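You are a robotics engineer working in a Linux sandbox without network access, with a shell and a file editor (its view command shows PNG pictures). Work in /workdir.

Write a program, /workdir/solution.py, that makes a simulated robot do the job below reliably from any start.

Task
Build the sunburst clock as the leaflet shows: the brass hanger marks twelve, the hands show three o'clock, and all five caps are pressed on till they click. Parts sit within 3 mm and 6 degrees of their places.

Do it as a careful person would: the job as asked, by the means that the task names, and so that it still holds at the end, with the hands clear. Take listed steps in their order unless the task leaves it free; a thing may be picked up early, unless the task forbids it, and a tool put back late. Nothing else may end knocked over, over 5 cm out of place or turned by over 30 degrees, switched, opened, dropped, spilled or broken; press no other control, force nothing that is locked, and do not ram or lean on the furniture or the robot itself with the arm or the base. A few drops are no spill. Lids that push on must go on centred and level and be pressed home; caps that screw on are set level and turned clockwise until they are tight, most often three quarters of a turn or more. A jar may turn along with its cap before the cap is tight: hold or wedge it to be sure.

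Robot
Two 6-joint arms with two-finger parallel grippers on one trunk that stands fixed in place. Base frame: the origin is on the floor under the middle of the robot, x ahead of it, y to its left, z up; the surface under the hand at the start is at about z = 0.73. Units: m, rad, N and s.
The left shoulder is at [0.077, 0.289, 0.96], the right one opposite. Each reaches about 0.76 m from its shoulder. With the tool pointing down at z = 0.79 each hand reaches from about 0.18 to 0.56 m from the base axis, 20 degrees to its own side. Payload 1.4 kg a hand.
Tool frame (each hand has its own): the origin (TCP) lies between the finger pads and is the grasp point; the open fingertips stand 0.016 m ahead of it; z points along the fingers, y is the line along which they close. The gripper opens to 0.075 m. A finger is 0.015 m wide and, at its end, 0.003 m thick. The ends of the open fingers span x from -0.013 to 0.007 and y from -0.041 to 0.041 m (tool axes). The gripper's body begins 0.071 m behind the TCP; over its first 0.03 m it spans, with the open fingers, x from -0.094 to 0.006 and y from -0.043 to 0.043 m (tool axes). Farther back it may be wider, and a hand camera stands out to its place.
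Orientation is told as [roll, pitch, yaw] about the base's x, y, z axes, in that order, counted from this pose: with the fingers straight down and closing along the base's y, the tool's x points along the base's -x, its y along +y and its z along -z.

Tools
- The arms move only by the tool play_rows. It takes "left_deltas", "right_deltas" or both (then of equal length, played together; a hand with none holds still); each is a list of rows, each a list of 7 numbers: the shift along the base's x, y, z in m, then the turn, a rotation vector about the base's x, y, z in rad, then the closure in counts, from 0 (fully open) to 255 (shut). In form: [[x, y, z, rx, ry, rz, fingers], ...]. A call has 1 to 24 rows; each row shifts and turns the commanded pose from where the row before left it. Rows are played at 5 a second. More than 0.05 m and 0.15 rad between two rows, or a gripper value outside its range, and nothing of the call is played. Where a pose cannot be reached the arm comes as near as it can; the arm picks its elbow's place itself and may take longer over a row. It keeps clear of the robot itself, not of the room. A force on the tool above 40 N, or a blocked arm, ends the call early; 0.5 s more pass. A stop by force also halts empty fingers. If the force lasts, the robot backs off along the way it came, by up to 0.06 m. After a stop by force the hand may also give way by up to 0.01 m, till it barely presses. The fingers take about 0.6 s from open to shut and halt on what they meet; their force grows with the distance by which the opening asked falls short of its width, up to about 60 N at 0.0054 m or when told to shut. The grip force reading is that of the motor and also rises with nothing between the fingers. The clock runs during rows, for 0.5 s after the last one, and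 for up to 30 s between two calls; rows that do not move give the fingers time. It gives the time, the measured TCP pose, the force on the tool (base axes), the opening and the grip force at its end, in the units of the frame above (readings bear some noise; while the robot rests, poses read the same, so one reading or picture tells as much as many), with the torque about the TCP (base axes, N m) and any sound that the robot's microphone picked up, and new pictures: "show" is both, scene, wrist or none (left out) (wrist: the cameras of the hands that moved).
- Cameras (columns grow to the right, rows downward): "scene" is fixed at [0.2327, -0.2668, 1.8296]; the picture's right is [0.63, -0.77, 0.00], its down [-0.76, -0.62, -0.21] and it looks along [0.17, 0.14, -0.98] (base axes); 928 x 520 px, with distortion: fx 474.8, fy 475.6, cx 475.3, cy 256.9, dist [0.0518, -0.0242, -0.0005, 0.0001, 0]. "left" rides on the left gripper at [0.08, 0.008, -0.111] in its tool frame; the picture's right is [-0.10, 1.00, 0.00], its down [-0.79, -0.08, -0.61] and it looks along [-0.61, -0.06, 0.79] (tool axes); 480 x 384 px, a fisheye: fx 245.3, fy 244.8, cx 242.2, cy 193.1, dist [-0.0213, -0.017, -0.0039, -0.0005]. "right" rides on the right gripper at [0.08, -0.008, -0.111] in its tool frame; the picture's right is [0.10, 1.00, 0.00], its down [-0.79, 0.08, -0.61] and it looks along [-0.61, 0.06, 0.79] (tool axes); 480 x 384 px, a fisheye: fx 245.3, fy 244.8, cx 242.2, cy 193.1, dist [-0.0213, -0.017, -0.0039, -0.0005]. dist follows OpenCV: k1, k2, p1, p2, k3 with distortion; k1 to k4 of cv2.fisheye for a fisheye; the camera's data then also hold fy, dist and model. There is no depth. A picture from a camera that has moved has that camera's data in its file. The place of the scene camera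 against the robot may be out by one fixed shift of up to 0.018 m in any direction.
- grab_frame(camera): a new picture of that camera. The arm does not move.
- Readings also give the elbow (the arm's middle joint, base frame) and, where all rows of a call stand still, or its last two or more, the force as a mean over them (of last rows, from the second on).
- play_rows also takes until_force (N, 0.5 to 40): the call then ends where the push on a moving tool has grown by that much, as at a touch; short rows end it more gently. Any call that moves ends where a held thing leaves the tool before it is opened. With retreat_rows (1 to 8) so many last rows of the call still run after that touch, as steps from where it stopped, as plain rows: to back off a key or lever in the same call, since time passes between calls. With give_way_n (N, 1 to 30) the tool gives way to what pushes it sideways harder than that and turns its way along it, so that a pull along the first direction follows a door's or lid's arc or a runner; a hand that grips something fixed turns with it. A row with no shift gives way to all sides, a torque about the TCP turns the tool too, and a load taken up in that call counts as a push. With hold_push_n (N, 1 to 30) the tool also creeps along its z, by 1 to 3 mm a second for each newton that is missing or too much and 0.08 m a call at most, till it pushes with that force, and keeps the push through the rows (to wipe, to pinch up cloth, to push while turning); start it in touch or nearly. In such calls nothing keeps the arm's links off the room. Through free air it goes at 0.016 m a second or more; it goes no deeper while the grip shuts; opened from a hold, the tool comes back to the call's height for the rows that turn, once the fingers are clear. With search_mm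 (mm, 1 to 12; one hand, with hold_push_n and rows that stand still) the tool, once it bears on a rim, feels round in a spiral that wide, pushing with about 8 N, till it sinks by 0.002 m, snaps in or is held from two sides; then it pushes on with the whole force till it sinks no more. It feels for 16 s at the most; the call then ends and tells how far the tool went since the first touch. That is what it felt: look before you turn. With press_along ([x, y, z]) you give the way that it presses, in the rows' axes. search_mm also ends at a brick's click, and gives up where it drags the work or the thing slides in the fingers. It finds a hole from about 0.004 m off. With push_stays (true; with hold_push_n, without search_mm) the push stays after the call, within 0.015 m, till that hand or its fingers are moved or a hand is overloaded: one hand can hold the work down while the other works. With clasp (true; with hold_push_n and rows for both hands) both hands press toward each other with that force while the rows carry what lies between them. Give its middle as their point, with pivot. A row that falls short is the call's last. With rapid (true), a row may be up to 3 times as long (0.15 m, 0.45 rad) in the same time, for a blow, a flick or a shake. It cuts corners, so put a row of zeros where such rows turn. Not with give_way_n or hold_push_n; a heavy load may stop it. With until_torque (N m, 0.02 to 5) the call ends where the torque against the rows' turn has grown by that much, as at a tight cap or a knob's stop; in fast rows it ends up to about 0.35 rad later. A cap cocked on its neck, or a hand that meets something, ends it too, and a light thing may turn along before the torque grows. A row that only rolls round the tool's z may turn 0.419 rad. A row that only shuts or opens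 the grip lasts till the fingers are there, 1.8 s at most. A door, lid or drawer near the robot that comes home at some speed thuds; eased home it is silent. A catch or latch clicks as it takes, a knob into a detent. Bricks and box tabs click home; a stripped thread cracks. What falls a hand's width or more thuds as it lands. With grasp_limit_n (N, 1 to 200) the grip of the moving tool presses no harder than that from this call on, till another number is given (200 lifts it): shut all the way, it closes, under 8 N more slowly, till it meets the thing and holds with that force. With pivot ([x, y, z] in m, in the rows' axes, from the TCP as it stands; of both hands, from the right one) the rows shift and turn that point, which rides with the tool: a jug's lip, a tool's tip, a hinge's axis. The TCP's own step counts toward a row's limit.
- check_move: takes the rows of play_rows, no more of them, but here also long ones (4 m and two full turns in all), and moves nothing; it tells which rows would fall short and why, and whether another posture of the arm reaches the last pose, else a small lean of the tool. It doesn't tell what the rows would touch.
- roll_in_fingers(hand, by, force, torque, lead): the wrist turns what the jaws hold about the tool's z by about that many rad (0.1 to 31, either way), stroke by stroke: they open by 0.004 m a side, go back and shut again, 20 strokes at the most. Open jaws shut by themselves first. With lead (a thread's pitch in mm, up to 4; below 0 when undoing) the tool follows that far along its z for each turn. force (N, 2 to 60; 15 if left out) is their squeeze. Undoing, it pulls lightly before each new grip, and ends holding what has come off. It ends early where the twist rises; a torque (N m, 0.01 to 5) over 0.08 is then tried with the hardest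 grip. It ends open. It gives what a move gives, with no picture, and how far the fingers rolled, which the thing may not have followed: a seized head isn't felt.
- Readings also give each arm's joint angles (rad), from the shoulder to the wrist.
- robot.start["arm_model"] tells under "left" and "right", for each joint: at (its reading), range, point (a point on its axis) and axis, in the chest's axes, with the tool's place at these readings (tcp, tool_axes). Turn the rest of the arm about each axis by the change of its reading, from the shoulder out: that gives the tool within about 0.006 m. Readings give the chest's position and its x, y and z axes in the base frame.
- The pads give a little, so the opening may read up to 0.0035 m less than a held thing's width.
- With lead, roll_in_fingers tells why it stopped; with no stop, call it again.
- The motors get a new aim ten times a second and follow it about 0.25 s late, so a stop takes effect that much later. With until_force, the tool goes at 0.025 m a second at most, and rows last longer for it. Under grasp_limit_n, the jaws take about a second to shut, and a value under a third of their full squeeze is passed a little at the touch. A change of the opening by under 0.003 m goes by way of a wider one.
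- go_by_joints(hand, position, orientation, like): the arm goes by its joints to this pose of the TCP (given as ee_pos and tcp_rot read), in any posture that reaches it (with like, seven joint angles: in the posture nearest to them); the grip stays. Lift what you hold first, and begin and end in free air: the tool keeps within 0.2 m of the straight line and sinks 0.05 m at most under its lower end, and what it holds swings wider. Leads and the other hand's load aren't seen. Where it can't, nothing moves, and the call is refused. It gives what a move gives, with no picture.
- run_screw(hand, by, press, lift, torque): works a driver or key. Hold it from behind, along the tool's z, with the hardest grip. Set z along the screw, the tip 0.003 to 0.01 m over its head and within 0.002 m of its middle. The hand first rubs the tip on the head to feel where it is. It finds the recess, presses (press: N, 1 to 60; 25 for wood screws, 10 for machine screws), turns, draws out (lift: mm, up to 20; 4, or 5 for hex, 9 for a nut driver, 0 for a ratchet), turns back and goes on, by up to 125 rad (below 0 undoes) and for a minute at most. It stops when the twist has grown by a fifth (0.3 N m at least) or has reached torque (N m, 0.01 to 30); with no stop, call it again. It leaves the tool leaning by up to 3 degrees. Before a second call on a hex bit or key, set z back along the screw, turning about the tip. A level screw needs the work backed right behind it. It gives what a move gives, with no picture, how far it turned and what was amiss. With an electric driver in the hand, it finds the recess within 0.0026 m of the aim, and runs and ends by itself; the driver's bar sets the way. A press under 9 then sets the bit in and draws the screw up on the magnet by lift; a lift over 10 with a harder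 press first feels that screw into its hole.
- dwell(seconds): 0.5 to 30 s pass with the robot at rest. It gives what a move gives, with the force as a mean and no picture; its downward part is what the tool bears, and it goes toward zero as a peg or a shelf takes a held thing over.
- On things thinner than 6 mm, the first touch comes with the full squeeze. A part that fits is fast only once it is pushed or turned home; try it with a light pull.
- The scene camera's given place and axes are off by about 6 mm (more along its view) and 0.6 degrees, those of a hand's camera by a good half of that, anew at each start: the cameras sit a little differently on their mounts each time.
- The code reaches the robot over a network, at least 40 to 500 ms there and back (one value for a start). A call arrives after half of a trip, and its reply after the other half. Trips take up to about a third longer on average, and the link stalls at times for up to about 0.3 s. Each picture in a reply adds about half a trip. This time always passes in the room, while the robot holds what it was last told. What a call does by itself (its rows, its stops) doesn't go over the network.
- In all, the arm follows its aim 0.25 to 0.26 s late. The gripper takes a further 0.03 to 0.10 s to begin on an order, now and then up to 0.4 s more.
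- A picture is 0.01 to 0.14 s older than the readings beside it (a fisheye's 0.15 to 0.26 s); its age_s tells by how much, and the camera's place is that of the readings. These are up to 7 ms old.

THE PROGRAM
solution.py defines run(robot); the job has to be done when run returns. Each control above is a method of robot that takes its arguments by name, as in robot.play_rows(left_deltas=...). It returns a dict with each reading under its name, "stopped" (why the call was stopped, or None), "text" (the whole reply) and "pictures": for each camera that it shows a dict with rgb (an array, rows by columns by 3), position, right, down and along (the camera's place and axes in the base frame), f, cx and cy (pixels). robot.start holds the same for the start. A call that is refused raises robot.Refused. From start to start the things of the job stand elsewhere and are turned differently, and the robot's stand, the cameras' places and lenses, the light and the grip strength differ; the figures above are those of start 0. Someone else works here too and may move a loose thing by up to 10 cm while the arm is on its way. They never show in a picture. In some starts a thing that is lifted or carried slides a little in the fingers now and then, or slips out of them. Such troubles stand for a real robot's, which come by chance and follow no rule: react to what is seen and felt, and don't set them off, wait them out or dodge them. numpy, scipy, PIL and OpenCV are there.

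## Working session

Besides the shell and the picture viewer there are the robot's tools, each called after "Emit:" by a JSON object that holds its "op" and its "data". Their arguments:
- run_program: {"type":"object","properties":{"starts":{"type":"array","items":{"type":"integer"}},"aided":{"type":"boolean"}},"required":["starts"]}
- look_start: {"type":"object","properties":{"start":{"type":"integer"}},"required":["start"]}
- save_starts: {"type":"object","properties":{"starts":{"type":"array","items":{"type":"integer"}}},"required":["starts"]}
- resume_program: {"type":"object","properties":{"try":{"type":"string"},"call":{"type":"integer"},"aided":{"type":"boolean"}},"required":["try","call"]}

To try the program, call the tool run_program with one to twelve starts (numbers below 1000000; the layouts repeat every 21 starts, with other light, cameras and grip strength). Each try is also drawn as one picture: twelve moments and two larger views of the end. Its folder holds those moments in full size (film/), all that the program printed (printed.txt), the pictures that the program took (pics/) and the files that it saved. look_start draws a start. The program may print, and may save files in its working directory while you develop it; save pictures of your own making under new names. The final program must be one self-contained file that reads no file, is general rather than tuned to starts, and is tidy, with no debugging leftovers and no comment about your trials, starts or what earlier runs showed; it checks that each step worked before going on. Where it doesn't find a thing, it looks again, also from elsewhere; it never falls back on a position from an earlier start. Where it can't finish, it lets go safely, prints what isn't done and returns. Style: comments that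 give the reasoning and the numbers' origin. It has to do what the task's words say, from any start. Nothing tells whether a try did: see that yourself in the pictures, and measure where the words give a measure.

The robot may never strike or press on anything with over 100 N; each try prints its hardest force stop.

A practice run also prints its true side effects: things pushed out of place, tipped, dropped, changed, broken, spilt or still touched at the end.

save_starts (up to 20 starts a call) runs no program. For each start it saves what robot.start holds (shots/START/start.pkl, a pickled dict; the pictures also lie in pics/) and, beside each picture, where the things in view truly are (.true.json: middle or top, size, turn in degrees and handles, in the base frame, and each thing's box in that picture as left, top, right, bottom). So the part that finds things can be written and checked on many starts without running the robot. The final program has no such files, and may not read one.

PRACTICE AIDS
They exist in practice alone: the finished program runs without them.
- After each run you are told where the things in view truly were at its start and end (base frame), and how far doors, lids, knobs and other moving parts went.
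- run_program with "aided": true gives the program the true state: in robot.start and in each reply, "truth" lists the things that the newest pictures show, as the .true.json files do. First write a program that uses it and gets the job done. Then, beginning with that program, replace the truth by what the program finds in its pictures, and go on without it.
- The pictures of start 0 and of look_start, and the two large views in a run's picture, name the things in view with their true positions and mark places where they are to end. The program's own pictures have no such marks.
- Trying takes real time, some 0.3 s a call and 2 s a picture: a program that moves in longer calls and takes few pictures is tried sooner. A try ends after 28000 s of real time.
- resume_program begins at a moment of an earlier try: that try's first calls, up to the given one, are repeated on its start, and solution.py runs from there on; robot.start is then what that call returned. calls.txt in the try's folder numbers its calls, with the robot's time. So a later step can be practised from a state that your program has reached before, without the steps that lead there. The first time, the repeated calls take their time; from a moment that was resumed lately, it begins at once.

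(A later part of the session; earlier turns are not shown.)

```bash
cd /workdir; for s in 4 10; do echo "=== $s"; grep -E "PICK|FIT|LAY|TROUBLE|gripped|SHOVE|behind|FAR|DONE|seen" runs/020_start$s/log.txt | cut -c1-220; done
```

```text
=== 4
46|89 SHOVE walnut wedge [664.  -21.3 736.2] right risk inf gain 0.28 [ 0.5 80.   0. ] 11.0 lean 45.0 1.58
51|114    seen walnut wedge 0.91 [-0.5  1.5  0.9 -0.1  0.5  0.1]
53|122    behind [ 0.2  0.1 -0.3]
53|122    behind [ 0.2  0.1 -0.3]
56|125    seen walnut wedge 0.87 [-4.3 -1.2  1.5  0.2  0.   4.5]
56|125 PICK walnut wedge [660.7  59.  738.5] left cost 10.67   lean 41.03 turn -20.0 w 43.17 57.17
61|140    seen walnut wedge 0.88 [ 7.3 -3.5 -0.6 -0.  -0.6 -0.6]
61|140 SHOVE walnut wedge [667.8  55.6 738. ] right risk 8.3 gain 4.25 [ 8.1  2.7 29.1] 11.0 lean 50.0 2.24
67|160    seen walnut wedge 0.87 [-6.2  1.6 -0.3 -0.2  0.9 -0.1]
67|160 PICK walnut wedge [661.7  57.2 737.7] left cost 11.24   lean 41.03 turn -20.0 w 43.17 57.17
71|174    seen walnut wedge 0.86 [ 5.9 -2.5 -0.4  0.2 -0.7 -0.1]
71|174 SHOVE walnut wedge [667.6  54.7 737.2] left risk inf gain 9.7 [-17.2  -3.6  16.9] 11.0 lean 45.0 1.68
75|184    seen walnut wedge 0.9 [-5.5  0.7 -0.9  0.   0.2  0.6]
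77|190    behind [-5.   0.5 -5.9]
77|190    behind [-5.   0.5 -5.9]
80|194    seen walnut wedge 0.14 [ 2.5  1.3  4.7 -1.4 11.1 -1.6]
82|197 PICK walnut wedge [649.5  60.  736.2] left cost 11.2   lean 41.03 turn -20.0 w 43.17 50.17
85|202    seen walnut wedge 0.87 [ 0.7 -3.6  0.  -0.2 -0.1 -0.4]
89|210 TROUBLE the left arm stopped: stopped in row 2 (left hand): the held thing left the tool; the commanded pose is now the measured one
93|215 SHOVE walnut wedge [650.1  56.4 736.2] right risk 8.0 gain 1.88 [ 4.2  1.  14.6] 11.0 lean 45.0 1.61
99|230    seen walnut wedge 0.09 [1.9 3.7 0.9 0.2 0.4 1.7]
99|230 FAR failed
99|230 SHOVE rosette [ 649.5 -139.4  731.7] right risk inf gain 10.07 [  -0.2 -110.     0. ] 11.0 lean 30.0 0.91
103|237    seen rosette 0.57 [-1.5  0.4  3.  -1.3 -2.5  0. ]
105|245    behind [-5.6 -4.7 -7.2]
106|247    behind [-4.4  2.3 -6.8]
109|250    seen rosette 0.51 [-0.2  3.4 -0.8  1.1  2.5  0. ]
109|250 PICK rosette [ 647.6 -245.6  733.9] right cost 4.54 direct fine lean 28.0 turn 0.0 w 49.0 63.0
112|258    seen rosette 0.5 [ 0.2 -0.7 -0.2  0.1 -0.8 -0. ]
115|264    gripped 49.0 [-4.1 -0.  -2.8]
117|266 FIT rosette on the arbor 0.31
135|300 FAR ok 2
135|300 PICK padauk wedge [ 681.5 -481.2  736.3] right cost 8.45   lean 40.0 turn -10.0 w 33.32 47.32
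138|307    seen padauk wedge 0.83 [-1.5  0.6  1.2 -0.3  0.3 -0.2]
143|319    gripped 0.0 [-5.9  2.5 -2. ]
143|319 TROUBLE the fingers missed the padauk wedge
146|323 PICK padauk wedge [ 680.1 -480.6  737.5] right cost 9.16   lean 41.03 turn 0.0 w 31.0 45.0
149|327    seen padauk wedge 0.1 [ 1.7 -1.6 -2.8  0.3  0.8 -1.8]
151|331 SHOVE padauk wedge [ 719.5 -518.5  736.5] right risk inf gain 12.29 [-57.2  62.9   0. ] 6.0 lean 55.0 8.81
156|345    seen padauk wedge 0.82 [ 0.4 -4.6  1.5 -0.6  0.2  0.4]
159|355    behind [ -7.6   4.1 -11.7]
160|357    behind [ -7.3   3.5 -10.8]
164|363    seen padauk wedge 0.65 [ 5.3 -0.8 -0.7  0.5 -0.7  0.6]
164|363 PICK padauk wedge [ 667.8 -461.1  737.2] right cost 7.13   lean 40.0 turn -10.0 w 39.23 53.23
168|372    seen padauk wedge 0.81 [-0.8  1.3  0.1 -0.2  1.  -0.1]
175|388    gripped 0.0 [-6.2  1.7 -3.1]
175|388 TROUBLE the fingers missed the padauk wedge
178|392 PICK padauk wedge [ 667.1 -459.8  737.4] right cost 8.11   lean 40.0 turn 0.0 w 31.0 45.0
181|396    seen padauk wedge 0.1 [ 1.3 -3.9 -0.4  0.1 -0.4 -0.4]
183|401 SHOVE padauk wedge [ 721.6 -498.2  736.3] right risk inf gain 12.9 [-56.  42.   0.] 6.0 lean 55.0 6.94
187|410    seen padauk wedge 0.85 [ 1.  -1.4  1.2 -0.3 -0.3  0.2]
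189|417    behind [ -8.1   3.4 -10.9]
190|420    behind [ -7.4   2.6 -10.5]
194|426    seen padauk wedge 0.64 [ 2.5 -1.4  0.3  0.1  0.7  0.3]
194|426 PICK padauk wedge [ 669.2 -459.   737.8] right cost 7.03   lean 40.0 turn 0.0 w 37.0 51.0
198|435    seen padauk wedge 0.7 [ 0.8  0.8 -0.5  0.6 -0.6 -0. ]
205|450 TROUBLE the fingers didn't get down beside the padauk wedge
208|453 FAR failed
=== 10
46|80 SHOVE padauk wedge [685.1  25.6 736.5] right risk inf gain 10.67 [-30.3  45.9   0. ] 11.0 lean 55.0 2.44
52|104    seen padauk wedge 0.86 [-2.3  4.3  0.8  0.3  1.1 -0.2]
54|110    behind [-4.2  5.3 -0.9]
54|110    behind [-4.2  5.3 -0.9]
57|114    seen padauk wedge 0.86 [10.7 -4.9  0.6  0.2  0.  -8.4]
57|114 PICK padauk wedge [665.   71.7 738.2] left cost 9.73   lean 45.86 turn -10.0 w 33.32 47.32
62|127    seen padauk wedge 0.81 [ 0.3 -1.4  0.3 -0.5 -0.4 -0.7]
70|144    gripped 0.0 [ 0.7 -0.2  1.3]
70|144 TROUBLE the fingers missed the padauk wedge
73|148 SHOVE padauk wedge [665.4  70.4 738.3] right risk 6.49 gain 1.08 [-10.2  22.8   0. ] 11.0 lean 55.0 2.32
79|165    seen padauk wedge 0.08 [ 0.2 -1.4 -2.  -1.  -0.5 -1. ]
79|165 SHOVE padauk wedge [696.7  34.2 737.1] right risk inf gain 11.25 [-38.2  58.7   0. ] 11.0 lean 55.0 4.11
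83|171    seen padauk wedge 0.89 [-0.7  1.5  0.2 -0.  -0.  -0. ]
85|177    behind [-1.9  2.8  1.3]
85|177    behind [-1.9  2.8  1.3]
88|181    seen padauk wedge 0.84 [10.  -4.6 -0.1 -0.1  0.  -8.9]
88|181 SHOVE padauk wedge [669.5  90.7 737.1] left risk 6.45 gain 2.46 [-4.8 -3.2 19.4] 11.0 lean 35.0 1.27
95|199    seen padauk wedge 0.61 [ 1.  -0.5  0.5 -0.3 -1.6  0.1]
97|205    behind [-8.9  0.7 -9.6]
98|207    behind [-8.3  1.1 -8.8]
102|212    seen padauk wedge 0.21 [-5.7 -1.3 -0.6  2.9  0.5 -4.2]
102|212 PICK padauk wedge [655.1  86.7 739. ] left cost 9.22   lean 45.0 turn -20.0 w 39.06 53.06
105|219    seen padauk wedge 0.78 [-1.1  0.6 -0.5 -0.4  0.6  0.1]
108|226    gripped 1.2 [ 1.  -0.8  1.1]
108|226 TROUBLE the fingers missed the padauk wedge
111|229 SHOVE padauk wedge [654.1  87.4 738.5] right risk 6.23 gain 1.08 [19.9 17.1 25.3] 11.0 lean 50.0 2.55
117|246    seen padauk wedge 0.07 [ 0.8  0.3 -2.1 -0.1 -0.6 -0.1]
120|256 FAR failed
120|256 PICK minute hand [ 605.9 -593.5  750.2] right cost 7.26   lean 40.0 turn -30.0 w 22.59 36.59
124|267    seen minute hand 0.47 [ 4.2 -8.4 -2.6 -1.  -0.9 -1. ]
124|267 PICK minute hand [ 609.9 -601.8  747.6] right cost 7.18   lean 40.0 turn -45.0 w 22.21 36.21
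127|272    seen minute hand 0.5 [ 0.6  3.6  0.8 -0.2 -0.  -0.4]
133|282    gripped 20.7 [-0.2  0.1 -0.7]
135|284 LAY minute hand [ 460. -600.  739.] cost 2.13 onward 1.06 spare 30.88
141|294 FAR ok 2
141|294 FAR ok 0
```

```bash
cd /workdir; for s in 12 6 5 19 16 8; do echo "=== $s"; grep -E "PICK|FIT|LAY|TROUBLE|gripped|SHOVE|behind|FAR|DONE|seen" runs/020_start$s/log.txt | cut -c1-170; done
```

```text
=== 12
46|89 SHOVE maple wedge [678.1  50.7 737.1] right risk 8.51 gain 3.25 [-9.2 -3.8 34. ] 11.0 lean 50.0 2.92
52|116    seen maple wedge 0.68 [ 9.1  5.4 -0.5  0.5  0.8  0.1]
52|116 SHOVE maple wedge [687.3  56.1 736.7] left risk inf gain 9.64 [-12.1  -7.   48.6] 11.0 lean 45.0 1.65
59|138    seen maple wedge 0.67 [-6.5 -8.4  1.8 -0.4 -0.4 -0.4]
59|138 SHOVE maple wedge [680.8  47.8 738.4] right risk inf gain 9.52 [-10.3  -4.7  38.8] 11.0 lean 50.0 3.03
65|154    seen maple wedge 0.08 [ 0.9 -3.  -1.4  0.1  0.5  1.2]
69|167 SHOVE maple wedge [681.2  48.  736.8] right risk 12.85 gain 7.41 [-10.2  -4.8  38.8] 11.0 lean 50.0 3.15
75|183    seen maple wedge 0.09 [-0.4 -0.5 -0.6 -1.1 -0.5  2.9]
79|196 SHOVE maple wedge [680.6  48.5 737. ] right risk 12.93 gain 7.68 [-10.2  -4.8  38.8] 11.0 lean 50.0 3.1
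85|212    seen maple wedge 0.37 [7.4 0.1 0.7 1.1 1.2 0.6]
85|212 SHOVE maple wedge [690.2  56.  737.4] right risk inf gain 9.37 [-8.  -3.  29.1] 11.0 lean 55.0 4.44
90|226    seen maple wedge 0.64 [-0.1 -1.  -1.  -0.7 -0.7 -0.5]
91|230    behind [-4.3 -3.8 -5.5]
91|230    behind [-4.3 -3.8 -5.5]
94|234    seen maple wedge 0.09 [-0.1  0.7  1.1  0.3 -0.2 -4.2]
94|234 SHOVE maple wedge [684.6  53.  735.9] right risk inf gain 9.73 [-11.3  -5.7  43.7] 11.0 lean 50.0 6.89
99|250    seen maple wedge 0.45 [8.7 7.2 4.4 0.3 2.9 1.3]
99|250 FAR failed
99|250 SHOVE padauk wedge [ 665.5 -568.7  735.3] right risk 8.39 gain 2.4 [13.2  0.8 12.6] 11.0 lean 30.0 0.9
104|261    seen padauk wedge 0.79 [-0.6 -0.5  0.3  0.4  0.5  0.5]
107|269    behind [-2.9 -1.8 -2.6]
107|269    behind [-2.9 -1.8 -2.6]
110|273    seen padauk wedge 0.83 [-6.2 -1.  -0.1 -0.1 -0.3 -8.3]
110|273 SHOVE padauk wedge [ 671.  -569.6  735.6] right risk 6.83 gain 1.19 [-1.3 40.   0. ] 11.0 lean 40.0 1.31
114|281    seen padauk wedge 0.79 [-2.2 -0.3  0.   0.9 -0.3  0.1]
116|288    behind [-2.8  5.4 -6.2]
116|288    behind [-2.8  5.4 -6.2]
119|291    seen padauk wedge 0.65 [ 2.6 -7.2  0.3 -0.8  0.7  0.2]
119|291 PICK padauk wedge [ 670.1 -537.2  735.9] right cost 9.42   lean 41.03 turn -10.0 w 33.32 47.32
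123|302    seen padauk wedge 0.79 [11.6 -1.4 -0.7  0.6 -1.   0.4]
123|302 SHOVE padauk wedge [ 681.5 -538.7  735.4] right risk 6.15 gain 2.68 [-8.2 -2.5 29.1] 11.0 lean 35.0 1.09
127|312    seen padauk wedge 0.76 [-7.5  2.2  0.9 -1.3  0.7  0.3]
127|312 PICK padauk wedge [ 674.  -536.3  736. ] right cost 9.43   lean 41.03 turn -10.0 w 33.32 47.32
130|318    seen padauk wedge 0.8 [ 6.3 -2.6 -1.5  0.9 -0.6  0.1]
130|318 SHOVE padauk wedge [ 680.2 -539.   734.7] right risk inf gain 11.56 [-8.1 -2.6 29.1] 11.0 lean 35.0 1.07
134|328    seen padauk wedge 0.71 [-7.2  2.9  1.5 -0.9  1.   0.8]
134|328 PICK padauk wedge [ 673. -536.  736.] right cost 9.32   lean 41.03 turn -10.0 w 39.23 53.23
137|334    seen padauk wedge 0.78 [ 8.3 -4.7  0.1  0.9 -0.8  0.1]
137|334 FAR failed
137|334 SHOVE walnut wedge [ 656.4 -433.1  736.1] right risk 7.18 gain 3.31 [ 9.5  2.9 34. ] 11.0 lean 25.0 1.54
141|344    seen walnut wedge 0.69 [-4.2 -1.6  5.3  7.1  5.3  5.6]
141|344 SHOVE walnut wedge [ 654.  -435.4  739.7] right risk 8.08 gain 7.86 [-73.7  60.    0. ] 11.0 lean 25.0 0.71
146|356    seen walnut wedge 0.77 [-0.6  0.1 -0.4 -0.1 -0.2 -0.3]
148|364    behind [-11.6   4.8 -12.6]
149|367    behind [-10.9   4.  -10.5]
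153|373    seen walnut wedge 0.04 [  0.5  -0.6   5.4  -2.1 -13.8  -2.9]
153|373 FAR ok 2
=== 6
46|76 SHOVE padauk wedge [ 661.  -564.8  736. ] right risk inf gain 7.61 [-11.3  -0.5  38.8] 11.0 lean 45.0 1.66
51|99    seen padauk wedge 0.15 [ 4.2 -2.6  1.2  0.1 -0.5  2.7]
51|99 SHOVE padauk wedge [ 671.7 -573.6  737.4] right risk inf gain 2.44 [-15.2   1.5  53.4] 11.0 lean 45.0 3.66
55|105    seen padauk wedge 0.78 [ 0.   0.4 -0.6  0.   0.5  0.1]
57|111    behind [-6.2  3.  -8.5]
57|111    behind [-6.2  3.  -8.5]
60|114    seen padauk wedge 0.16 [-3.5  4.  -0.1  2.   0.5 -3.6]
60|114 SHOVE padauk wedge [ 645.3 -560.1  737.4] right risk inf gain 6.08 [29.6  7.6 29.5] 11.0 lean 40.0 1.4
65|129    seen padauk wedge 0.8 [-0.5  0.7  0.4 -0.9  0.5 -0.5]
68|137    behind [ 1.3  0.9 -0.7]
68|137    behind [ 1.3  0.9 -0.7]
71|141    seen padauk wedge 0.73 [-2.4 -6.  -0.   0.1  0.1 -0.3]
71|141 SHOVE padauk wedge [ 665.8 -559.4  737.6] right risk 7.44 gain 2.48 [-7.2 69.6  0. ] 11.0 lean 45.0 1.95
76|155    seen padauk wedge 0.81 [ 1.8 -1.6  0.1  0.5  0.1  0.9]
78|162    behind [-3.8  5.3 -7.7]
78|162    behind [-3.8  5.3 -7.7]
81|165    seen padauk wedge 0.7 [ 2.1 -5.6 -0.5  0.8 -1.2 -0.2]
81|165 PICK padauk wedge [ 662.2 -497.1  737.3] right cost 8.38   lean 40.0 turn -10.0 w 33.32 47.32
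85|174    seen padauk wedge 0.68 [-1.3 -0.2  0.4 -1.3  1.2 -0.2]
90|182    gripped 31.1 [-0.1  0.2  1.3]
92|184 LAY padauk wedge [ 440. -480.  739.] cost 1.69 onward 0.79 spare 57.3
100|199 FAR ok 5
100|199 SHOVE maple wedge [659.6 110.7 735.8] right risk inf gain 7.55 [30.3  3.8 29.5] 11.0 lean 50.0 2.25
105|210    seen maple wedge 0.83 [-4.6  3.7  7.3 -1.7  5.6 -1.7]
105|210 SHOVE maple wedge [656.1 114.5 742.5] left risk inf gain 14.0 [-80.9  49.9   0. ] 11.0 lean 40.0 1.32
111|229    seen maple wedge 0.8 [ 0.3  0.3 -1.9 -0.6  0.3 -0.2]
113|236    behind [-10.4   4.2 -11.8]
114|238    behind [ -9.6   2.8 -10.8]
118|244    seen maple wedge 0.15 [  2.4  -1.3   4.7   1.6 -13.   -3.4]
121|252 PICK maple wedge [589.6 161.4 746.6] left cost 6.36   lean 10.0 turn 0.0 w 40.0 54.0
124|257    seen maple wedge 0.82 [ 2.7 -1.4  2.6 -1.   0.8 -0.1]
128|263    gripped 37.2 [ 1.3 -0.5  0.2]
130|265 LAY maple wedge [380. -20. 739.] cost 2.23 onward 0.67 spare 24.32
136|276 FAR ok 3
140|283 TROUBLE the maple wedge is out of reach
147|295 TROUBLE the maple wedge is out of reach
154|306 TROUBLE the maple wedge is out of reach
161|317 TROUBLE the maple wedge is out of reach
167|327 TROUBLE the maple wedge is out of reach
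173|338 TROUBLE the maple wedge is out of reach
179|348 TROUBLE the maple wedge is out of reach
181|350 FAR failed
=== 5
46|93 SHOVE maple wedge [ 687.2 -549.7  736.7] right risk inf gain 1.83 [-11.    6.2 -43.7] 11.0 lean 50.0 2.9
51|117    seen maple wedge 0.69 [-0.5 -1.1 -0.6  1.1  0.5  0.4]
53|124    behind [-4.2  2.7 -6.5]
53|124    behind [-4.2  2.7 -6.5]
56|128    seen maple wedge 0.07 [-1.2  2.8  2.7 -5.5  4.7  1.9]
56|128 SHOVE maple wedge [ 649.7 -544.6  737.2] right risk inf gain 5.05 [18.4  8.3 72.8] 11.0 lean 50.0 1.99
60|138    seen maple wedge 0.66 [-0.3  0.7  0.7 -0.3 -0.1 -0.1]
62|145    behind [ 0.5  0.3 -0.2]
62|145    behind [ 0.5  0.3 -0.2]
65|149    seen maple wedge 0.8 [ 0.6  2.8 -0.4 -0.1  0.2 -4.8]
65|149 SHOVE maple wedge [ 681.1 -528.2  737.5] right risk 7.22 gain 3.92 [-14.1  73.7   0. ] 11.0 lean 45.0 1.82
69|158    seen maple wedge 0.76 [-0.7 -0.5 -0.5  0.2  0.  -0.2]
71|166    behind [-0.   2.1  1.3]
71|166    behind [-0.   2.1  1.3]
74|170    seen maple wedge 0.2 [ 0.1  0.1 -1.  -0.2 -1.4 -6.2]
74|170 PICK maple wedge [ 688.3 -466.5  737.6] right cost 8.65   lean 40.0 turn -10.0 w 48.62 62.62
78|179    seen maple wedge 0.52 [ 0.5 -2.6 -0.9  0.1  0.3 -0.3]
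83|190    gripped 48.6 [ 0.2 -0.6  0.8]
85|192 LAY maple wedge [ 440. -480.  739.] cost 1.99 onward 0.7 spare 29.55
86|195 TROUBLE the right arm stopped: stopped in row 10 (right hand): the held thing left the tool; the commanded pose is now the measured one
92|204 PICK maple wedge [ 678.7 -466.2  735.8] right cost 7.74   lean 40.0 turn -10.0 w 48.62 62.62
95|210    seen maple wedge 0.58 [-0.3 -1.5  0.9 -1.7  0.9 -0.7]
101|224    gripped 48.6 [ 0.1  0.3 -0.6]
103|226 LAY maple wedge [ 440. -480.  739.] cost 1.96 onward 0.7 spare 29.55
111|244 FAR ok 5
111|244 SHOVE cap [ 672.4 -111.8  736.4] right risk 10.12 gain 7.58 [-32.5 -78.5   0. ] 11.0 lean 40.0 1.34
116|259    seen cap 0.78 [ 2.1  1.1  0.1  0.2 -0.3 -0. ]
118|267    behind [-5.8 -5.6 -7.6]
119|270    behind [-4.9 -3.8 -6.5]
122|274    seen cap 0.09 [-5.5  3.4 -0.8 -0.3 -0.3 -0. ]
122|274 PICK cap [ 652.  -182.6  736. ] right cost 7.23   lean 35.27 turn -60.0 w 13.0 27.0
125|282    seen cap 0.79 [-0.   0.1 -0.   0.4  0.4  0. ]
129|290    gripped 12.9 [ 0.1  0.5 -0.9]
130|292 TROUBLE the right arm stopped: stopped in row 5 (right hand): the held thing left the tool; the commanded pose is now the measured one
136|300 SHOVE upturned cap [672.7 -53.4 735.1] right risk inf gain 13.07 [-23.1  -9.6   0. ] 11.0 lean 45.0 1.84
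140|308    seen upturned cap 0.02 [ 2.3  6.4  1.4 -1.5 -0.8  0. ]
147|332 TROUBLE the cap is out of reach
156|358 TROUBLE the cap is out of reach
165|383 TROUBLE the cap is out of reach
174|409 TROUBLE the cap is out of reach
177|413 FAR failed
177|413 PICK maple wedge [676.5 116.6 736.9] left cost 8.11   lean 40.0 turn 10.0 w 48.62 62.62
181|426    seen maple wedge 0.62 [ 0.2  1.  -0.1 -0.2  0.3 -0.5]
185|434    gripped 49.0 [0.2 0.4 1.4]
187|436 LAY maple wedge [380.   0. 739.] cost 2.47 onward 0.77 spare 21.01
193|449 FAR ok 1
=== 19
46|77 SHOVE walnut wedge [ 643.3 -238.5  740.3] right risk inf gain 13.1 [-12.5   6.3 -48.6] 11.0 lean 25.0 0.65
52|101    seen walnut wedge 0.15 [ 3.1  1.6  1.4 -1.5 -1.7 -7.7]
54|104 SHOVE walnut wedge [ 649.1 -237.2  738.8] right risk inf gain 13.73 [-41.1 -23.2  46.3] 11.0 lean 30.0 0.83
58|109    seen walnut wedge 0.74 [-1.8  0.3  1.2  1.3  0.7  1. ]
59|113    behind [-11.9  -0.4 -11.4]
60|115    behind [-11.1  -3.  -10.5]
64|121    seen walnut wedge 0.47 [  2.2  11.4   8.    9.9  -2.4 -15.5]
64|121 PICK walnut wedge [ 614.8 -247.7  746.7] right cost 6.53   lean 40.0 turn 0.0 w 37.0 51.0
68|132    seen walnut wedge 0.64 [ 3.1 -0.2 -4.2 -5.6 -8.3 -3.9]
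68|132 PICK walnut wedge [ 616.3 -247.9  744.6] right cost 5.69   lean 34.0 turn 0.0 w 37.0 51.0
70|135    seen walnut wedge 0.61 [ 3.7 -6.  -1.8  1.  -0.7  0.2]
70|135 PICK walnut wedge [ 619.9 -254.   742.8] right cost 5.34 direct fine lean 7.0 turn 0.0 w 43.0 50.0
74|146    seen walnut wedge 0.56 [-5.7  7.2  3.3 -0.7 -0.  -0. ]
74|146 PICK walnut wedge [ 614.2 -246.7  746.2] right cost 5.44   lean 28.0 turn 0.0 w 37.0 51.0
78|157    seen walnut wedge 0.37 [-4.1  2.1  5.3 -0.7  9.7  2. ]
81|164 PICK walnut wedge [ 612.  -248.6  749.4] right cost 6.19   lean 40.0 turn 0.0 w 37.0 51.0
84|171    seen walnut wedge 0.43 [-5.1  6.3  2.  -5.1 -0.4 -2.3]
84|171 FAR failed
84|171 SHOVE rosette [ 740.1 -446.   733.3] right risk inf gain 13.12 [-55.   0.   0.] 11.0 lean 55.0 9.25
89|183    seen rosette 0.54 [ 2.1  1.7 -0.2  0.3 -0.5 -0. ]
91|189    behind [-5.8 -0.1 -8.3]
91|189    behind [-5.8 -0.1 -8.3]
94|192    seen rosette 0.04 [ 1.9  0.5  1.3 -0.3  0.7 -0. ]
97|199 SHOVE rosette [ 702.1 -445.9  733.3] right risk inf gain 14.01 [-55.4  23.    0. ] 11.0 lean 55.0 2.17
101|208    seen rosette 0.68 [ 1.   1.3 -0.1 -0.5 -0.4  0. ]
103|214    behind [-5.9  2.6 -9.6]
103|214    behind [-5.9  2.6 -9.6]
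106|217    seen rosette 0.11 [-2.3  3.2  1.4  0.4  0.8 -0. ]
106|217 PICK rosette [ 663.5 -427.8  734.2] right cost 5.76   lean 34.0 turn 15.0 w 49.0 63.0
110|225    seen rosette 0.58 [ 1.   0.1 -0.9 -0.4 -0.1 -0. ]
114|232    gripped 47.8 [-0.5  1.2  0.4]
116|233 LAY rosette [ 460. -480.  739.] cost 1.53 onward 0.79 spare 70.42
122|244 FAR ok 3
122|244 SHOVE cap [667.7  14.2 736.4] right risk 9.71 gain 7.07 [-15.3  37.    0. ] 11.0 lean 40.0 1.53
127|256    seen cap 0.66 [-0.7  1.   0.7 -0.5 -0.6  0. ]
129|261    behind [-0.4  0.3 -0.7]
129|261    behind [-0.4  0.3 -0.7]
132|264    seen cap 0.61 [ 1.2 -4.7 -0.9  0.5  1.   0. ]
132|264 PICK cap [652.8  47.4 736.3] left cost 7.16   lean 40.0 turn 0.0 w 13.0 27.0
137|278    seen cap 0.33 [ 5.9 -1.2 -1.1 -0.1 -0.   0. ]
141|288 PICK lying cap [651.5  44.9 736.4] left cost 12.69   lean 40.0 turn 70.0 w 13.05 27.05
143|292    seen lying cap 0.44 [  -2.2    3.4   -0.1    0.2    0.6 -145.2]
143|292 SHOVE lying cap [649.3  47.6 736.3] left risk inf gain 11.85 [14.3 26.4  0. ] 11.0 lean 40.0 1.26
147|301    seen lying cap 0.6 [ 1.8  1.8 -0.  -0.7 -0.4 26.3]
147|301 SHOVE lying cap [651.2  49.6 736.3] right risk inf gain 12.25 [12.5 27.3  0. ] 11.0 lean 50.0 1.98
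153|318    seen cap 0.54 [   1.3   -3.9    2.1   -0.5   -0.1 -132.8]
153|318 PICK cap [652.3  46.  736.9] left cost 6.58   lean 40.0 turn 15.0 w 13.0 27.0
157|330    seen cap 0.4 [ 4.8 -1.4 -1.7  0.2 -0.6  0. ]
161|339 SHOVE lying cap [648.8  45.4 738.7] right risk 6.26 gain 1.18 [ 5.6 29.5  0. ] 11.0 lean 45.0 1.59
167|352    seen lying cap 0.71 [ -0.3   2.4  -1.2  -0.3   0.1 -80.3]
167|352 FAR failed
=== 16
46|74 SHOVE maple wedge [ 680.8 -591.4  736.1] right risk inf gain 9.36 [-12.1 104.3   0. ] 6.0 lean 45.0 8.19
51|95    seen maple wedge 0.57 [ 7.2 -4.7  2.2 -2.3  1.8  0.2]
51|95 SHOVE maple wedge [ 688.3 -595.8  738.5] right risk inf gain 11.18 [-113.3  -63.8    0. ] 11.0 lean 50.0 4.04
56|107    seen maple wedge 0.49 [ 0.5  1.2 -0.9  0.3  0.2  0.7]
59|116    behind [-7.6  0.2 -9. ]
60|118    behind [-5.7  2.1 -8. ]
63|122    seen maple wedge 0.63 [ 3.9  1.1  1.4  1.1 -0.8  1.2]
63|122 PICK maple wedge [ 579.8 -657.2  738.8] right cost 6.54   lean 40.0 turn 0.0 w 37.0 51.0
66|127    seen maple wedge 0.6 [ 0.9 -1.8 -2.2 -0.5  0.5 -0.3]
75|144    gripped 37.0 [-0.6  1.1 -1.6]
77|145 LAY maple wedge [ 420. -500.  739.] cost 1.61 onward 0.65 spare 51.57
83|156 FAR ok 3
83|156 SHOVE lying cap [655.8   7.3 736.6] right risk inf gain 11.44 [ -3.5 -14.6   0. ] 11.0 lean 45.0 1.57
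87|166    seen upturned cap 0.64 [   0.    -1.5    1.9    0.4    0.6 -166.5]
87|166 PICK upturned cap [655.6   5.8 737.1] right cost 12.78   lean 41.03 turn -15.0 w 13.0 27.0
91|175    seen upturned cap 0.6 [-3.2  1.4  0.1 -0.6  0.3 -0. ]
97|185    gripped 13.9 [1.2 0.6 1.5]
99|187 LAY upturned cap [540. -20. 739.] cost 1.06 onward 0.32 spare 49.48
105|194 PICK upturned cap [538.2 -20.6 744.9] right cost 4.28  fine lean 45.0 turn -15.0 w 13.0 27.0
108|197    seen upturned cap 0.63 [ 0.1  1.8  0.4  1.1 -0.4 -0. ]
113|206    gripped 13.7 [ 0.8 -0.3 -0.8]
115|207 LAY lying cap [ 420. -440.  739.] cost 2.03 onward 0.36 spare 30.38
124|224 PICK lying cap [ 416.5 -437.   746.3] right cost 4.35  fine lean 26.0 turn 0.0 w 13.0 27.0
128|234    seen lying cap 0.64 [-2.2 -4.8  0.9  0.9 -0.7  0.2]
135|246    gripped 14.3 [-0.4 -0.1 -0.4]
137|248 LAY cap [ 440. -420.  739.] cost 1.33 onward 0.63 spare 40.94
143|257 FAR ok 4
143|257 SHOVE maple wedge [682.7  66.5 737.1] right risk 7.11 gain 3.93 [-19.6  34.9   0. ] 11.0 lean 55.0 2.68
148|267    seen maple wedge 0.81 [-0.9  1.4  0.5  0.6  0.9 -0.1]
151|275    behind [-0.3  1.2  0.2]
151|275    behind [-0.3  1.2  0.2]
154|278    seen maple wedge 0.79 [ 3.3 -5.5  0.4  0.  -0.3  5.9]
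154|278 PICK maple wedge [665.4  98.4 737.9] left cost 7.91   lean 40.0 turn 10.0 w 48.62 62.62
159|291    seen maple wedge 0.51 [ 2.1 -0.9 -1.3 -0.9 -0.1 -1.2]
164|300    gripped 48.5 [ 1.4  0.6 -0.1]
166|301 LAY maple wedge [400.  80. 739.] cost 2.86 onward 1.22 spare 19.93
172|311 FAR ok 2
=== 8
46|74 SHOVE rosette [ 667.5 -584.1  733.7] right risk inf gain 12.75 [-21.   50.8   0. ] 11.0 lean 50.0 2.14
51|97    seen rosette 0.67 [ 0.2 -1.  -0.6  0.3  0.1  0. ]
53|103    behind [-3.2  4.2 -6.5]
53|103    behind [-3.2  4.2 -6.5]
56|106    seen rosette 0.64 [ 6.4 -7.9  0.5 -0.4 -0.2 -0. ]
56|106 PICK rosette [ 653.  -542.1  733.6] right cost 6.46   lean 40.0 turn 30.0 w 49.0 63.0
60|113    seen rosette 0.51 [ 2.2 -1.   0.  -0.6 -1.1  0. ]
66|123    gripped 47.5 [ 0.4 -0.5  0.6]
68|125 LAY rosette [ 500. -500.  739.] cost 1.88 onward 1.02 spare 42.16
74|135 FAR ok 2
74|135 SHOVE cap [ 330.8 -177.9  745. ] left risk inf gain 13.19 [  0. -70.   0.] 11.0 lean 30.0 0.98
80|153    seen cap 0.6 [-0.5 -0.2  0.2 -0.4 -0.3  0. ]
82|159    behind [-0.7 -1.2 -0.7]
82|159    behind [-0.7 -1.2 -0.7]
85|162    seen cap 0.08 [ 1.   2.5 -1.2  0.3  0.8 -0. ]
85|162 FAR ok 1
85|162 SHOVE maple wedge [649.1  30.4 742. ] right risk inf gain 15.44 [-121.5   46.1    0. ] 11.0 lean 50.0 1.92
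92|183    seen maple wedge 0.84 [ 1.2  1.9  0.6  8.8 11.5  0.2]
92|183 SHOVE maple wedge [651.3  31.6 742. ] right risk inf gain 15.43 [-122.9   42.4    0. ] 11.0 lean 50.0 1.96
96|187    seen maple wedge 0.83 [-0.2  0.2  0.   0.7 -0.4 -0.1]
99|196    behind [-2.2  0.6 -1.1]
99|196    behind [-2.2  0.6 -1.1]
102|199    seen maple wedge 0.04 [  2.3   0.9   1.8  -9.2 -20.1   3.4]
108|216 SHOVE maple wedge [623.8  40.4 745.8] right risk 6.1 gain 6.66 [-123.1   41.7    0. ] 11.0 lean 45.0 1.6
114|233    seen maple wedge 0.78 [ 9.5  1.9  0.7  1.7 27.4  3.3]
114|233 SHOVE maple wedge [635.1  42.4 744.5] right risk inf gain 15.42 [-104.9   76.8    0. ] 11.0 lean 45.0 1.63
119|246    seen maple wedge 0.54 [-0.  -0.9 -0.9 -1.2 -0.6 -0.6]
122|255    behind [ -8.2  -0.1 -10. ]
123|257    behind [-7.1 -1.  -9.2]
127|262    seen maple wedge 0.13 [ -0.8   0.6  -0.3  -0.2 -26.   -1.5]
127|262 PICK maple wedge [541.6 127.7 741.9] left cost 5.25   lean 22.0 turn 0.0 w 40.0 54.0
133|279    seen maple wedge 0.74 [ -2.4 -12.3   4.3   4.   -1.1   1. ]
133|279 PICK maple wedge [538.9 115.  747.2] left cost 4.84   lean 0.0 turn 0.0 w 40.0 54.0
136|289    seen maple wedge 0.86 [ 0.7  0.9 -0.6  0.3  0.  -0.1]
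141|298    gripped 39.8 [-1.6  0.5 -0.9]
143|299 LAY maple wedge [400.  20. 739.] cost 2.24 onward 0.89 spare 24.58
149|309 FAR ok 6
```

```bash
cd /workdir; cat src/70_grasps.py
```

```text
# ---------------------------------------------------------------- grasps

def gripper_points():
    """Points on the gripper's outside: x, y, z, the share of the opening that adds to y, and the room asked for."""
    depths = np.array([16, 12, 8, 4.4, -3, -10, -16, -23, -31, -40, -47, -54]) * MM
    front, inner, outer = (np.interp(-depths, -FINGER[:, 0], FINGER[:, k]) for k in (1, 2, 3))
    room = np.interp(-depths, [-0.005, 0.03], [1.2 * MM, 6 * MM])
    finger = [np.c_[x, side * y, depths, np.full(12, side / 2), room] for side in (1, -1)
              for x, y in ((front, inner), (front, outer), (np.full(12, FINGER_BACK), outer), (front / 2 + 0.003, outer))]
    body = [(x, y, z, 0, 0.008) for x in np.linspace(-0.094, 0.006, 5) for y in (-0.043, 0, 0.043) for z in (-0.071, -0.11)]
    camera = [(0.083 + x, y, -0.116, 0, 0.028) for x, y in np.vstack([circle(0.02, 8), (0, 0)])]
    bracket = [(x, y, -0.1, 0, 0.02) for x in (0.025, 0.045) for y in (-0.012, 0.012)]
    return np.vstack(finger + [body, camera, bracket])


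GRIPPER = gripper_points()


def lowest_point(tool, width):
    return apply(tool, GRIPPER[:, :3] + np.outer(width * GRIPPER[:, 3], (0, 1, 0)))[:, 2].min()


class Obstacles:
    """A map of heights, widened by 2 mm for the fingertips and by 8 mm for the rest of the gripper."""

    def __init__(self, heights):
        self.near, self.wider, self.far = (cv2.dilate(heights, disc(by * MM)) for by in (2, 4, 8))

    def room(self, tools, width, tips=None):
        """Height to spare under the gripper at each pose of the tool."""
        local = GRIPPER[:, :3] + np.multiply.outer(width, GRIPPER[:, 3])[..., None] * (0, 1, 0)
        points = apply(tools, local)
        at = cells(points)
        below = np.where(GRIPPER[:, 2] > 0, (self.near if tips is None else tips)[at], self.far[at])
        return (points[..., 2] - below - GRIPPER[:, 4]).min(-1)


def pinch(lean, side=0.0):
    """The tool with the middle of its fingertips at the origin, closing along y and leaning towards x."""
    return rx(side) @ ry(-lean) @ DOWN @ shift(-MM, 0, -FINGER_TIP)


def tipped(in_hand):
    """A held part's orientation once the tool has gone from one end of its lean to the other, about 70 degrees."""
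    leans_out = inverse(in_hand)[2, 0] < 0
    return pinch((-26 if leans_out else 45) * DEG) @ in_hand


Grasps = namedtuple("Grasps", "pose width fine cost")


def grasp_table(kind):
    """Ways to hold a part: the tool's pose in its frame, the width held, whether the part can be fitted so, a cost."""
    leans = np.array([-26, -15, -7, 0, 7, 15, 22, 28, 34, 40, 45])
    # Each way: where along the part, the fingertips' height, the turn against the part (degrees), fine, cost.
    if kind in WEDGES:
        # Maple and walnut are taken by their top 5 mm, so that the fingers stay above their neighbours on the clock.
        ways = [(-7, 5 if kind is PADAUK else 8, 0, True, 0)]
        # Gripped askew by 30 degrees, a wedge jams between the pads' slanted edges and is squeezed out.
        ways += [(x, z, turn, False, abs(x + 12) / 30 + z / 10 + (turn / 16) ** 2) for x in (5, -4, -14, -26) for z in (3.5, 7)
                 for turn in (0, 10, -10, 20, -20)]
    elif kind in HANDS:
        # Turned further than 30 degrees the fingers come over the blade, which is 2 mm high.
        ways = [(0, 3 if abs(turn) < 40 else 4.5, turn, abs(turn) < 40, abs(turn) / 40) for turn in range(-75, 91, 15)]
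    elif kind is LYING_CAP:
        ways = [(0, 2.5, turn, turn == 0, abs(turn) / 20) for turn in (0, 20, -20, 70, -70, 90)]
    else:
        ways = [(0, 3.2, 0, True, 0)]
    pad = np.array([(x, 0, z) for z in np.arange(16, -11, -1.0) for x in (7, np.interp(z, FINGER[::-1, 0] / MM, FINGER[::-1, 1] / MM))]) * MM
    rows = []
    for (x, z, turn, fine, cost), flip, lean in product(ways, [0] if kind.is_round else [0, 180], leans):
        frame = shift(x * MM) @ rz((turn + flip) * DEG)
        touching = apply(pinch(lean * DEG), pad)
        lift = z * MM - touching[:, 2].min()
        touching = touching[touching[:, 2] + lift < kind.height, 0]
        # The pads, which may lean, are set with the middle of what touches at the chosen place.
        along = (touching.min() + touching.max()) / 2 * (kind in WEDGES)
        solid = apply(inverse(frame), kind.tops[kind.tops[:, 2] > z * MM])
        across = solid[abs(solid[:, 0]) < np.ptp(touching) / 2, 1]
        width = np.ptp(across) + MM
        for side in (0,) if fine and kind in WEDGES else (0, -10, 10):
            pose = frame @ shift(-along, (across.min() + across.max()) / 2, lift + (width / 2 + 0.002) * abs(np.sin(side * DEG))) \
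                @ pinch(lean * DEG, side * DEG)
            depth = kind.height - z * MM - width * abs(np.sin(side * DEG))
            if kind is kind.upright:
                # A shallow grip, or one that has to press, holds only with the fingers nearly upright.
                most = 15 if fine and kind in (MAPLE, WALNUT, CAP) else 30
                suits, price = abs(lean) <= most, (lean / 30) ** 2 + 1.5 * (abs(lean) == most)
            else:
                suits, price = not -25 < lean < 35 and tipped(inverse(pose))[2, :3] @ kind.crown > kind.crown[2] + 0.5, 0
            if width < FULL_WIDTH - 8 * MM and depth > 2 * MM:
                rows.append((pose, width, fine and side == 0 and suits, cost + price + abs(side) / 7))
    return Grasps(*map(np.array, zip(*rows)))


def turned(kind, pose):
    """The poses at which a part looks the same."""
    return pose @ rz(np.arange(0, 360, 15) * DEG if kind.is_round else np.zeros(1))


def effort(arm, tools, rise, care=0.3):
    """A cost for reaching poses of the tool and for rising from them. It grows towards the joints' limits and the trunk,
    and, by the care that the work needs, as the elbow stretches: the tool's height then scatters more and more."""
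    q = arm.joints(tools)
    margin = np.minimum(arm.chain.margin(q), arm.chain.margin(arm.joints(shift(z=rise) @ tools)))
    # The robot keeps the camera and the gripper's body 0.18 m ahead of its middle, and the camera off the forearm.
    ends = apply(tools, np.array([(0.09, 0, -0.111), (-0.1, 0, -0.09)]))
    margin = np.minimum(margin, 5 * np.maximum(ends[..., 0] - 0.195, abs(ends[..., 1]) - 0.36).min(-1))
    margin = np.minimum(margin, 2.8 - q[..., 2] + q[..., 3])
    scatter = (0.6 / np.sin(np.clip(q[..., 2], 0.2, np.pi / 2))) ** 4
    return np.where(margin > 0.02, 0.08 / (np.maximum(margin, 0) + 0.03) + np.minimum(care * scatter, 6), np.inf)


def pick_costs(arm, poses, grasps, obstacles):
    """For each way of holding a part and each of its equal poses: the cost of picking it so, and the opening to come with."""
    tools = poses @ grasps.pose[:, None]
    cost = effort(arm, tools, 15 * MM, np.where(grasps.fine, 1.5, 0.3)[:, None]) + grasps.cost[:, None]
    ok = np.isfinite(cost)
    tools, width = tools[ok], np.broadcast_to(grasps.width[:, None], ok.shape)[ok]
    extra, opening = np.full(len(tools), np.inf), np.zeros(cost.shape)
    closes = obstacles.room(tools, width) > 0
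    # A wide opening and room beside the fingers forgive more.
    for gap, tips, price in ((3.5 * MM, obstacles.near, 1.6), (3.5 * MM, obstacles.wider, 0.8), (7 * MM, obstacles.wider, 0)):
        wide = np.minimum(width + 2 * gap, FULL_WIDTH)
        fits = closes & (obstacles.room(tools, wide, tips) > 0)
        extra[fits] = price
        opening[ok] = np.where(fits, wide, opening[ok])
    cost[ok] += extra
    return cost, opening


def place_costs(arm, poses, in_hand, width, obstacles, rise, care):
    """The cost of leaving a part at poses (second axis), for each way it is held (first axis)."""
    tools = poses @ inverse(in_hand)[:, None]
    cost = effort(arm, tools, rise, care)
    ok = np.isfinite(cost)
    width = np.broadcast_to(np.reshape(width, (-1, 1)), ok.shape)[ok]
    cost[ok] += np.where(np.minimum(obstacles.room(tools[ok], width), obstacles.room(tools[ok], width + 8 * MM)) > 0, 0, np.inf)
    return cost


def shoves(kind):
    """Ways to shove a part, in its frame: the point of its outline that is pushed, the direction, and its poses at every 5 mm."""
    ways = [(kind.middle, shift(*step), 27) for step in circle(5 * MM, 16)]
    # Pushed near one end, a wedge turns about the other.
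    ways += [(np.array([x, 0]), shift(pivot) @ rz(sign * 5 * MM / (x - pivot)) @ shift(-pivot), 16)
             for x, pivot in np.array([(-42, 17), (8, -60)]) * MM for sign in (1, -1) if kind in WEDGES]
    for start, step, count in ways:
        direction = unit(apply(step, np.r_[start, 0])[:2] - start)
        line = start - np.arange(80)[:, None] * MM * direction
        yield line[kind.shape.top(line) > 0][-1], direction, np.array([np.linalg.matrix_power(step, n) for n in range(count)])


def touch_poses(arm, point):
    """Poses at which the shut fingertips touch a level surface at a point, with a cost that grows with their lean."""
    lean, roll = np.array(list(product(range(0, 60, 5), range(-90, 91, 30)))).T * DEG
    outward = point[:2] - arm.chain.root[:2]
    tools = rz(np.arctan2(outward[1], outward[0])) @ ry(-lean) @ rz(roll) @ DOWN
    tips = apply(tools, GRIPPER[GRIPPER[:, 2] == GRIPPER[:, 2].max(), :3])
    lowest = np.exp(-(tips[..., 2:] - tips[..., 2:].min(1, keepdims=True)) / (0.3 * MM))
    return shift(*(point - (tips * lowest).sum(1) / lowest.sum(1)).T) @ tools, (lean / 0.7) ** 2
```

```bash
cd /workdir; ls runs/020_start4 runs/020_start4/film; ls runs/020_start4/s | tr '\n' ' '; cat exp/cs.py; cat exp/sh.py; cat exp/sel.py; cat exp/dbg.py
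```

```text
runs/020_start4:
calls.txt
film
film.png
log.pkl
log.txt
pics
printed.txt
s
solution.py

runs/020_start4/film:
00_0s.png
01_27s.png
02_46s.png
03_74s.png
04_103s.png
05_132s.png
06_167s.png
07_213s.png
08_257s.png
09_323s.png
10_379s.png
11_458s.png
0051_seen.jpg 0056_seen.jpg 0061_seen.jpg 0067_seen.jpg 0071_seen.jpg 0075_seen.jpg 0080_seen.jpg 0085_seen.jpg 0099_seen.jpg 0103_seen.jpg 0109_seen.jpg 0112_seen.jpg 0117_load.jpg 0119_load.jpg 0124_load.jpg 0129_load.jpg 0135_seat.jpg 0138_seen.jpg 0149_seen.jpg 0156_seen.jpg 0164_seen.jpg 0168_seen.jpg 0181_seen.jpg 0187_seen.jpg 0194_seen.jpg 0198_seen.jpg import sys,cv2,numpy as np
# centre crops of snaps: cs.py COLS HALF SCALE files
cols,h,sc=int(sys.argv[1]),int(sys.argv[2]),float(sys.argv[3]); ims=[]
for n in sys.argv[4:]:
    im=cv2.imread(n)
    if im is None: continue
    c=im.shape[0]//2; im=cv2.resize(im[c-h:c+h,c-h:c+h],None,fx=sc,fy=sc,interpolation=cv2.INTER_CUBIC); n=n.split('/')[-3][-3:]+'/'+n.split('/')[-1][:9]
    cv2.putText(im,n,(4,14),0,.5,(0,0,0),3); cv2.putText(im,n,(4,14),0,.5,(0,255,255),1); ims.append(im)
while len(ims)%cols: ims.append(ims[0]*0)
cv2.imwrite('/workdir/view/m.png',np.vstack([np.hstack(ims[i:i+cols]) for i in range(0,len(ims),cols)]))
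import sys,cv2,numpy as np
f=sys.argv[1]; cols=int(sys.argv[2]); sc=float(sys.argv[3]); ims=[]
for n in sys.argv[4:]:
    im=cv2.imread(f'/workdir/runs/{f}/{n}.png' if f!='-' else n)
    if im is None: continue
    im=cv2.resize(im,None,fx=sc,fy=sc,interpolation=cv2.INTER_AREA); n=n[-24:]
    cv2.putText(im,n,(4,14),0,.5,(0,0,0),3); cv2.putText(im,n,(4,14),0,.5,(0,255,255),1); ims.append(im)
while len(ims)%cols: ims.append(ims[0]*0)
cv2.imwrite('/workdir/view/m.png',np.vstack([np.hstack(ims[i:i+cols]) for i in range(0,len(ims),cols)]))


# ---- development only: a part of the job, chosen by the start's number
import json
SEL = json.load(open('/workdir/exp/sel.json')).get(os.getcwd().split('start')[-1], {})
_steps = leaflet_steps
def leaflet_steps(clock):
    s = _steps(clock)
    if not SEL: return s
    return [(k, [g[i] for i in pick]) for (k, g), pick in zip(s, SEL['steps']) if pick]
_loose = Builder.loose
def loose(self, kind):
    parts = _loose(self, kind)
    if getattr(self, 'only', None): return [p for p in parts if p is self.only or p not in self.others]
    if SEL.get('hard') and len(parts) > 1:
        busy = [p for p in parts if getattr(p, 'chosen', False)]
        if not busy:
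            p = max(parts, key=lambda p: (p.kind is not p.kind.upright) + min(norm(p.middle[:2] - a.chain.root[:2]) for a in self.arms)); p.chosen = True
            busy = [p]
        return busy
    return parts
Builder.loose = loose
_play = Arm.play
def play(self, rows, **o):
    if STATE['robot'].clock > SEL.get('until', 900 if SEL else 3000): raise SystemExit('time')
    return _play(self, rows, **o)
Arm.play = play
_survey = Builder.survey
def survey(self):
    _survey(self)
    if not SEL.get('far'): return
    # bring the riskiest parts in, without fitting them
    steps = _steps(self.world.clock)
    for part in sorted(self.world.parts, key=lambda p: -self.plan(p, []).risk)[:SEL['far']]:
        kind = part.kind.upright; goals = [g for k, g in steps if k is kind][0]
        self.only, self.others = part, list(self.world.parts)
        for n in range(7):
            try:
                if not self.loose(kind): self.find(kind, 3)
                if not self.loose(kind): trace('FAR lost'); break
                plan = min((self.plan(p, goals) for p in self.loose(kind)), key=lambda p: p.cost)
                if plan.direct and plan.cost < 3.5: trace('FAR ok', n); break
                self.advance(kind, goals)
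            except Trouble as e:
                trace('TROUBLE', e); self.recover()
        else: trace('FAR failed')
    self.only = None
Builder.survey = survey


# ---- development only
import os,sys
np.set_printoptions(precision=1,suppress=True,linewidth=200)
LOGF=open('log.txt','w') if '_start' in os.getcwd() else None
STATE={}
SC=np.r_[[1e3]*3,[1/DEG]*3]
def trace(*a):
    r=STATE.get('robot')
    if LOGF or STATE.get('loud'): print(*(['%d|%d'%(r.calls,r.clock)] if r else []),*[round(float(x),2) if isinstance(x,(float,np.floating)) else x for x in a],file=LOGF or sys.stdout,flush=True)
def snap(view,name,items=(),point=None,half=100,sc=3):
    if not LOGF: return
    im=cv2.resize(np.ascontiguousarray(view.rgb[:,:,::-1]),None,fx=sc,fy=sc,interpolation=cv2.INTER_CUBIC)
    for sh,T,bl in items:
        for u in view.outline(sh,T,bl)[1]: cv2.circle(im,tuple(np.round(((u+.5)*sc-.5)*8).astype(int).tolist()),6,(0,255,0),-1,cv2.LINE_AA,3)
    u=np.clip((view.project(np.array(point))*sc).astype(int),half*sc,[im.shape[1]-half*sc,im.shape[0]-half*sc]); h=half*sc
    os.makedirs('s',exist_ok=True); cv2.imwrite('s/%04d_%s.jpg'%(STATE['robot'].calls,name),im[u[1]-h:u[1]+h,u[0]-h:u[0]+h])
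```

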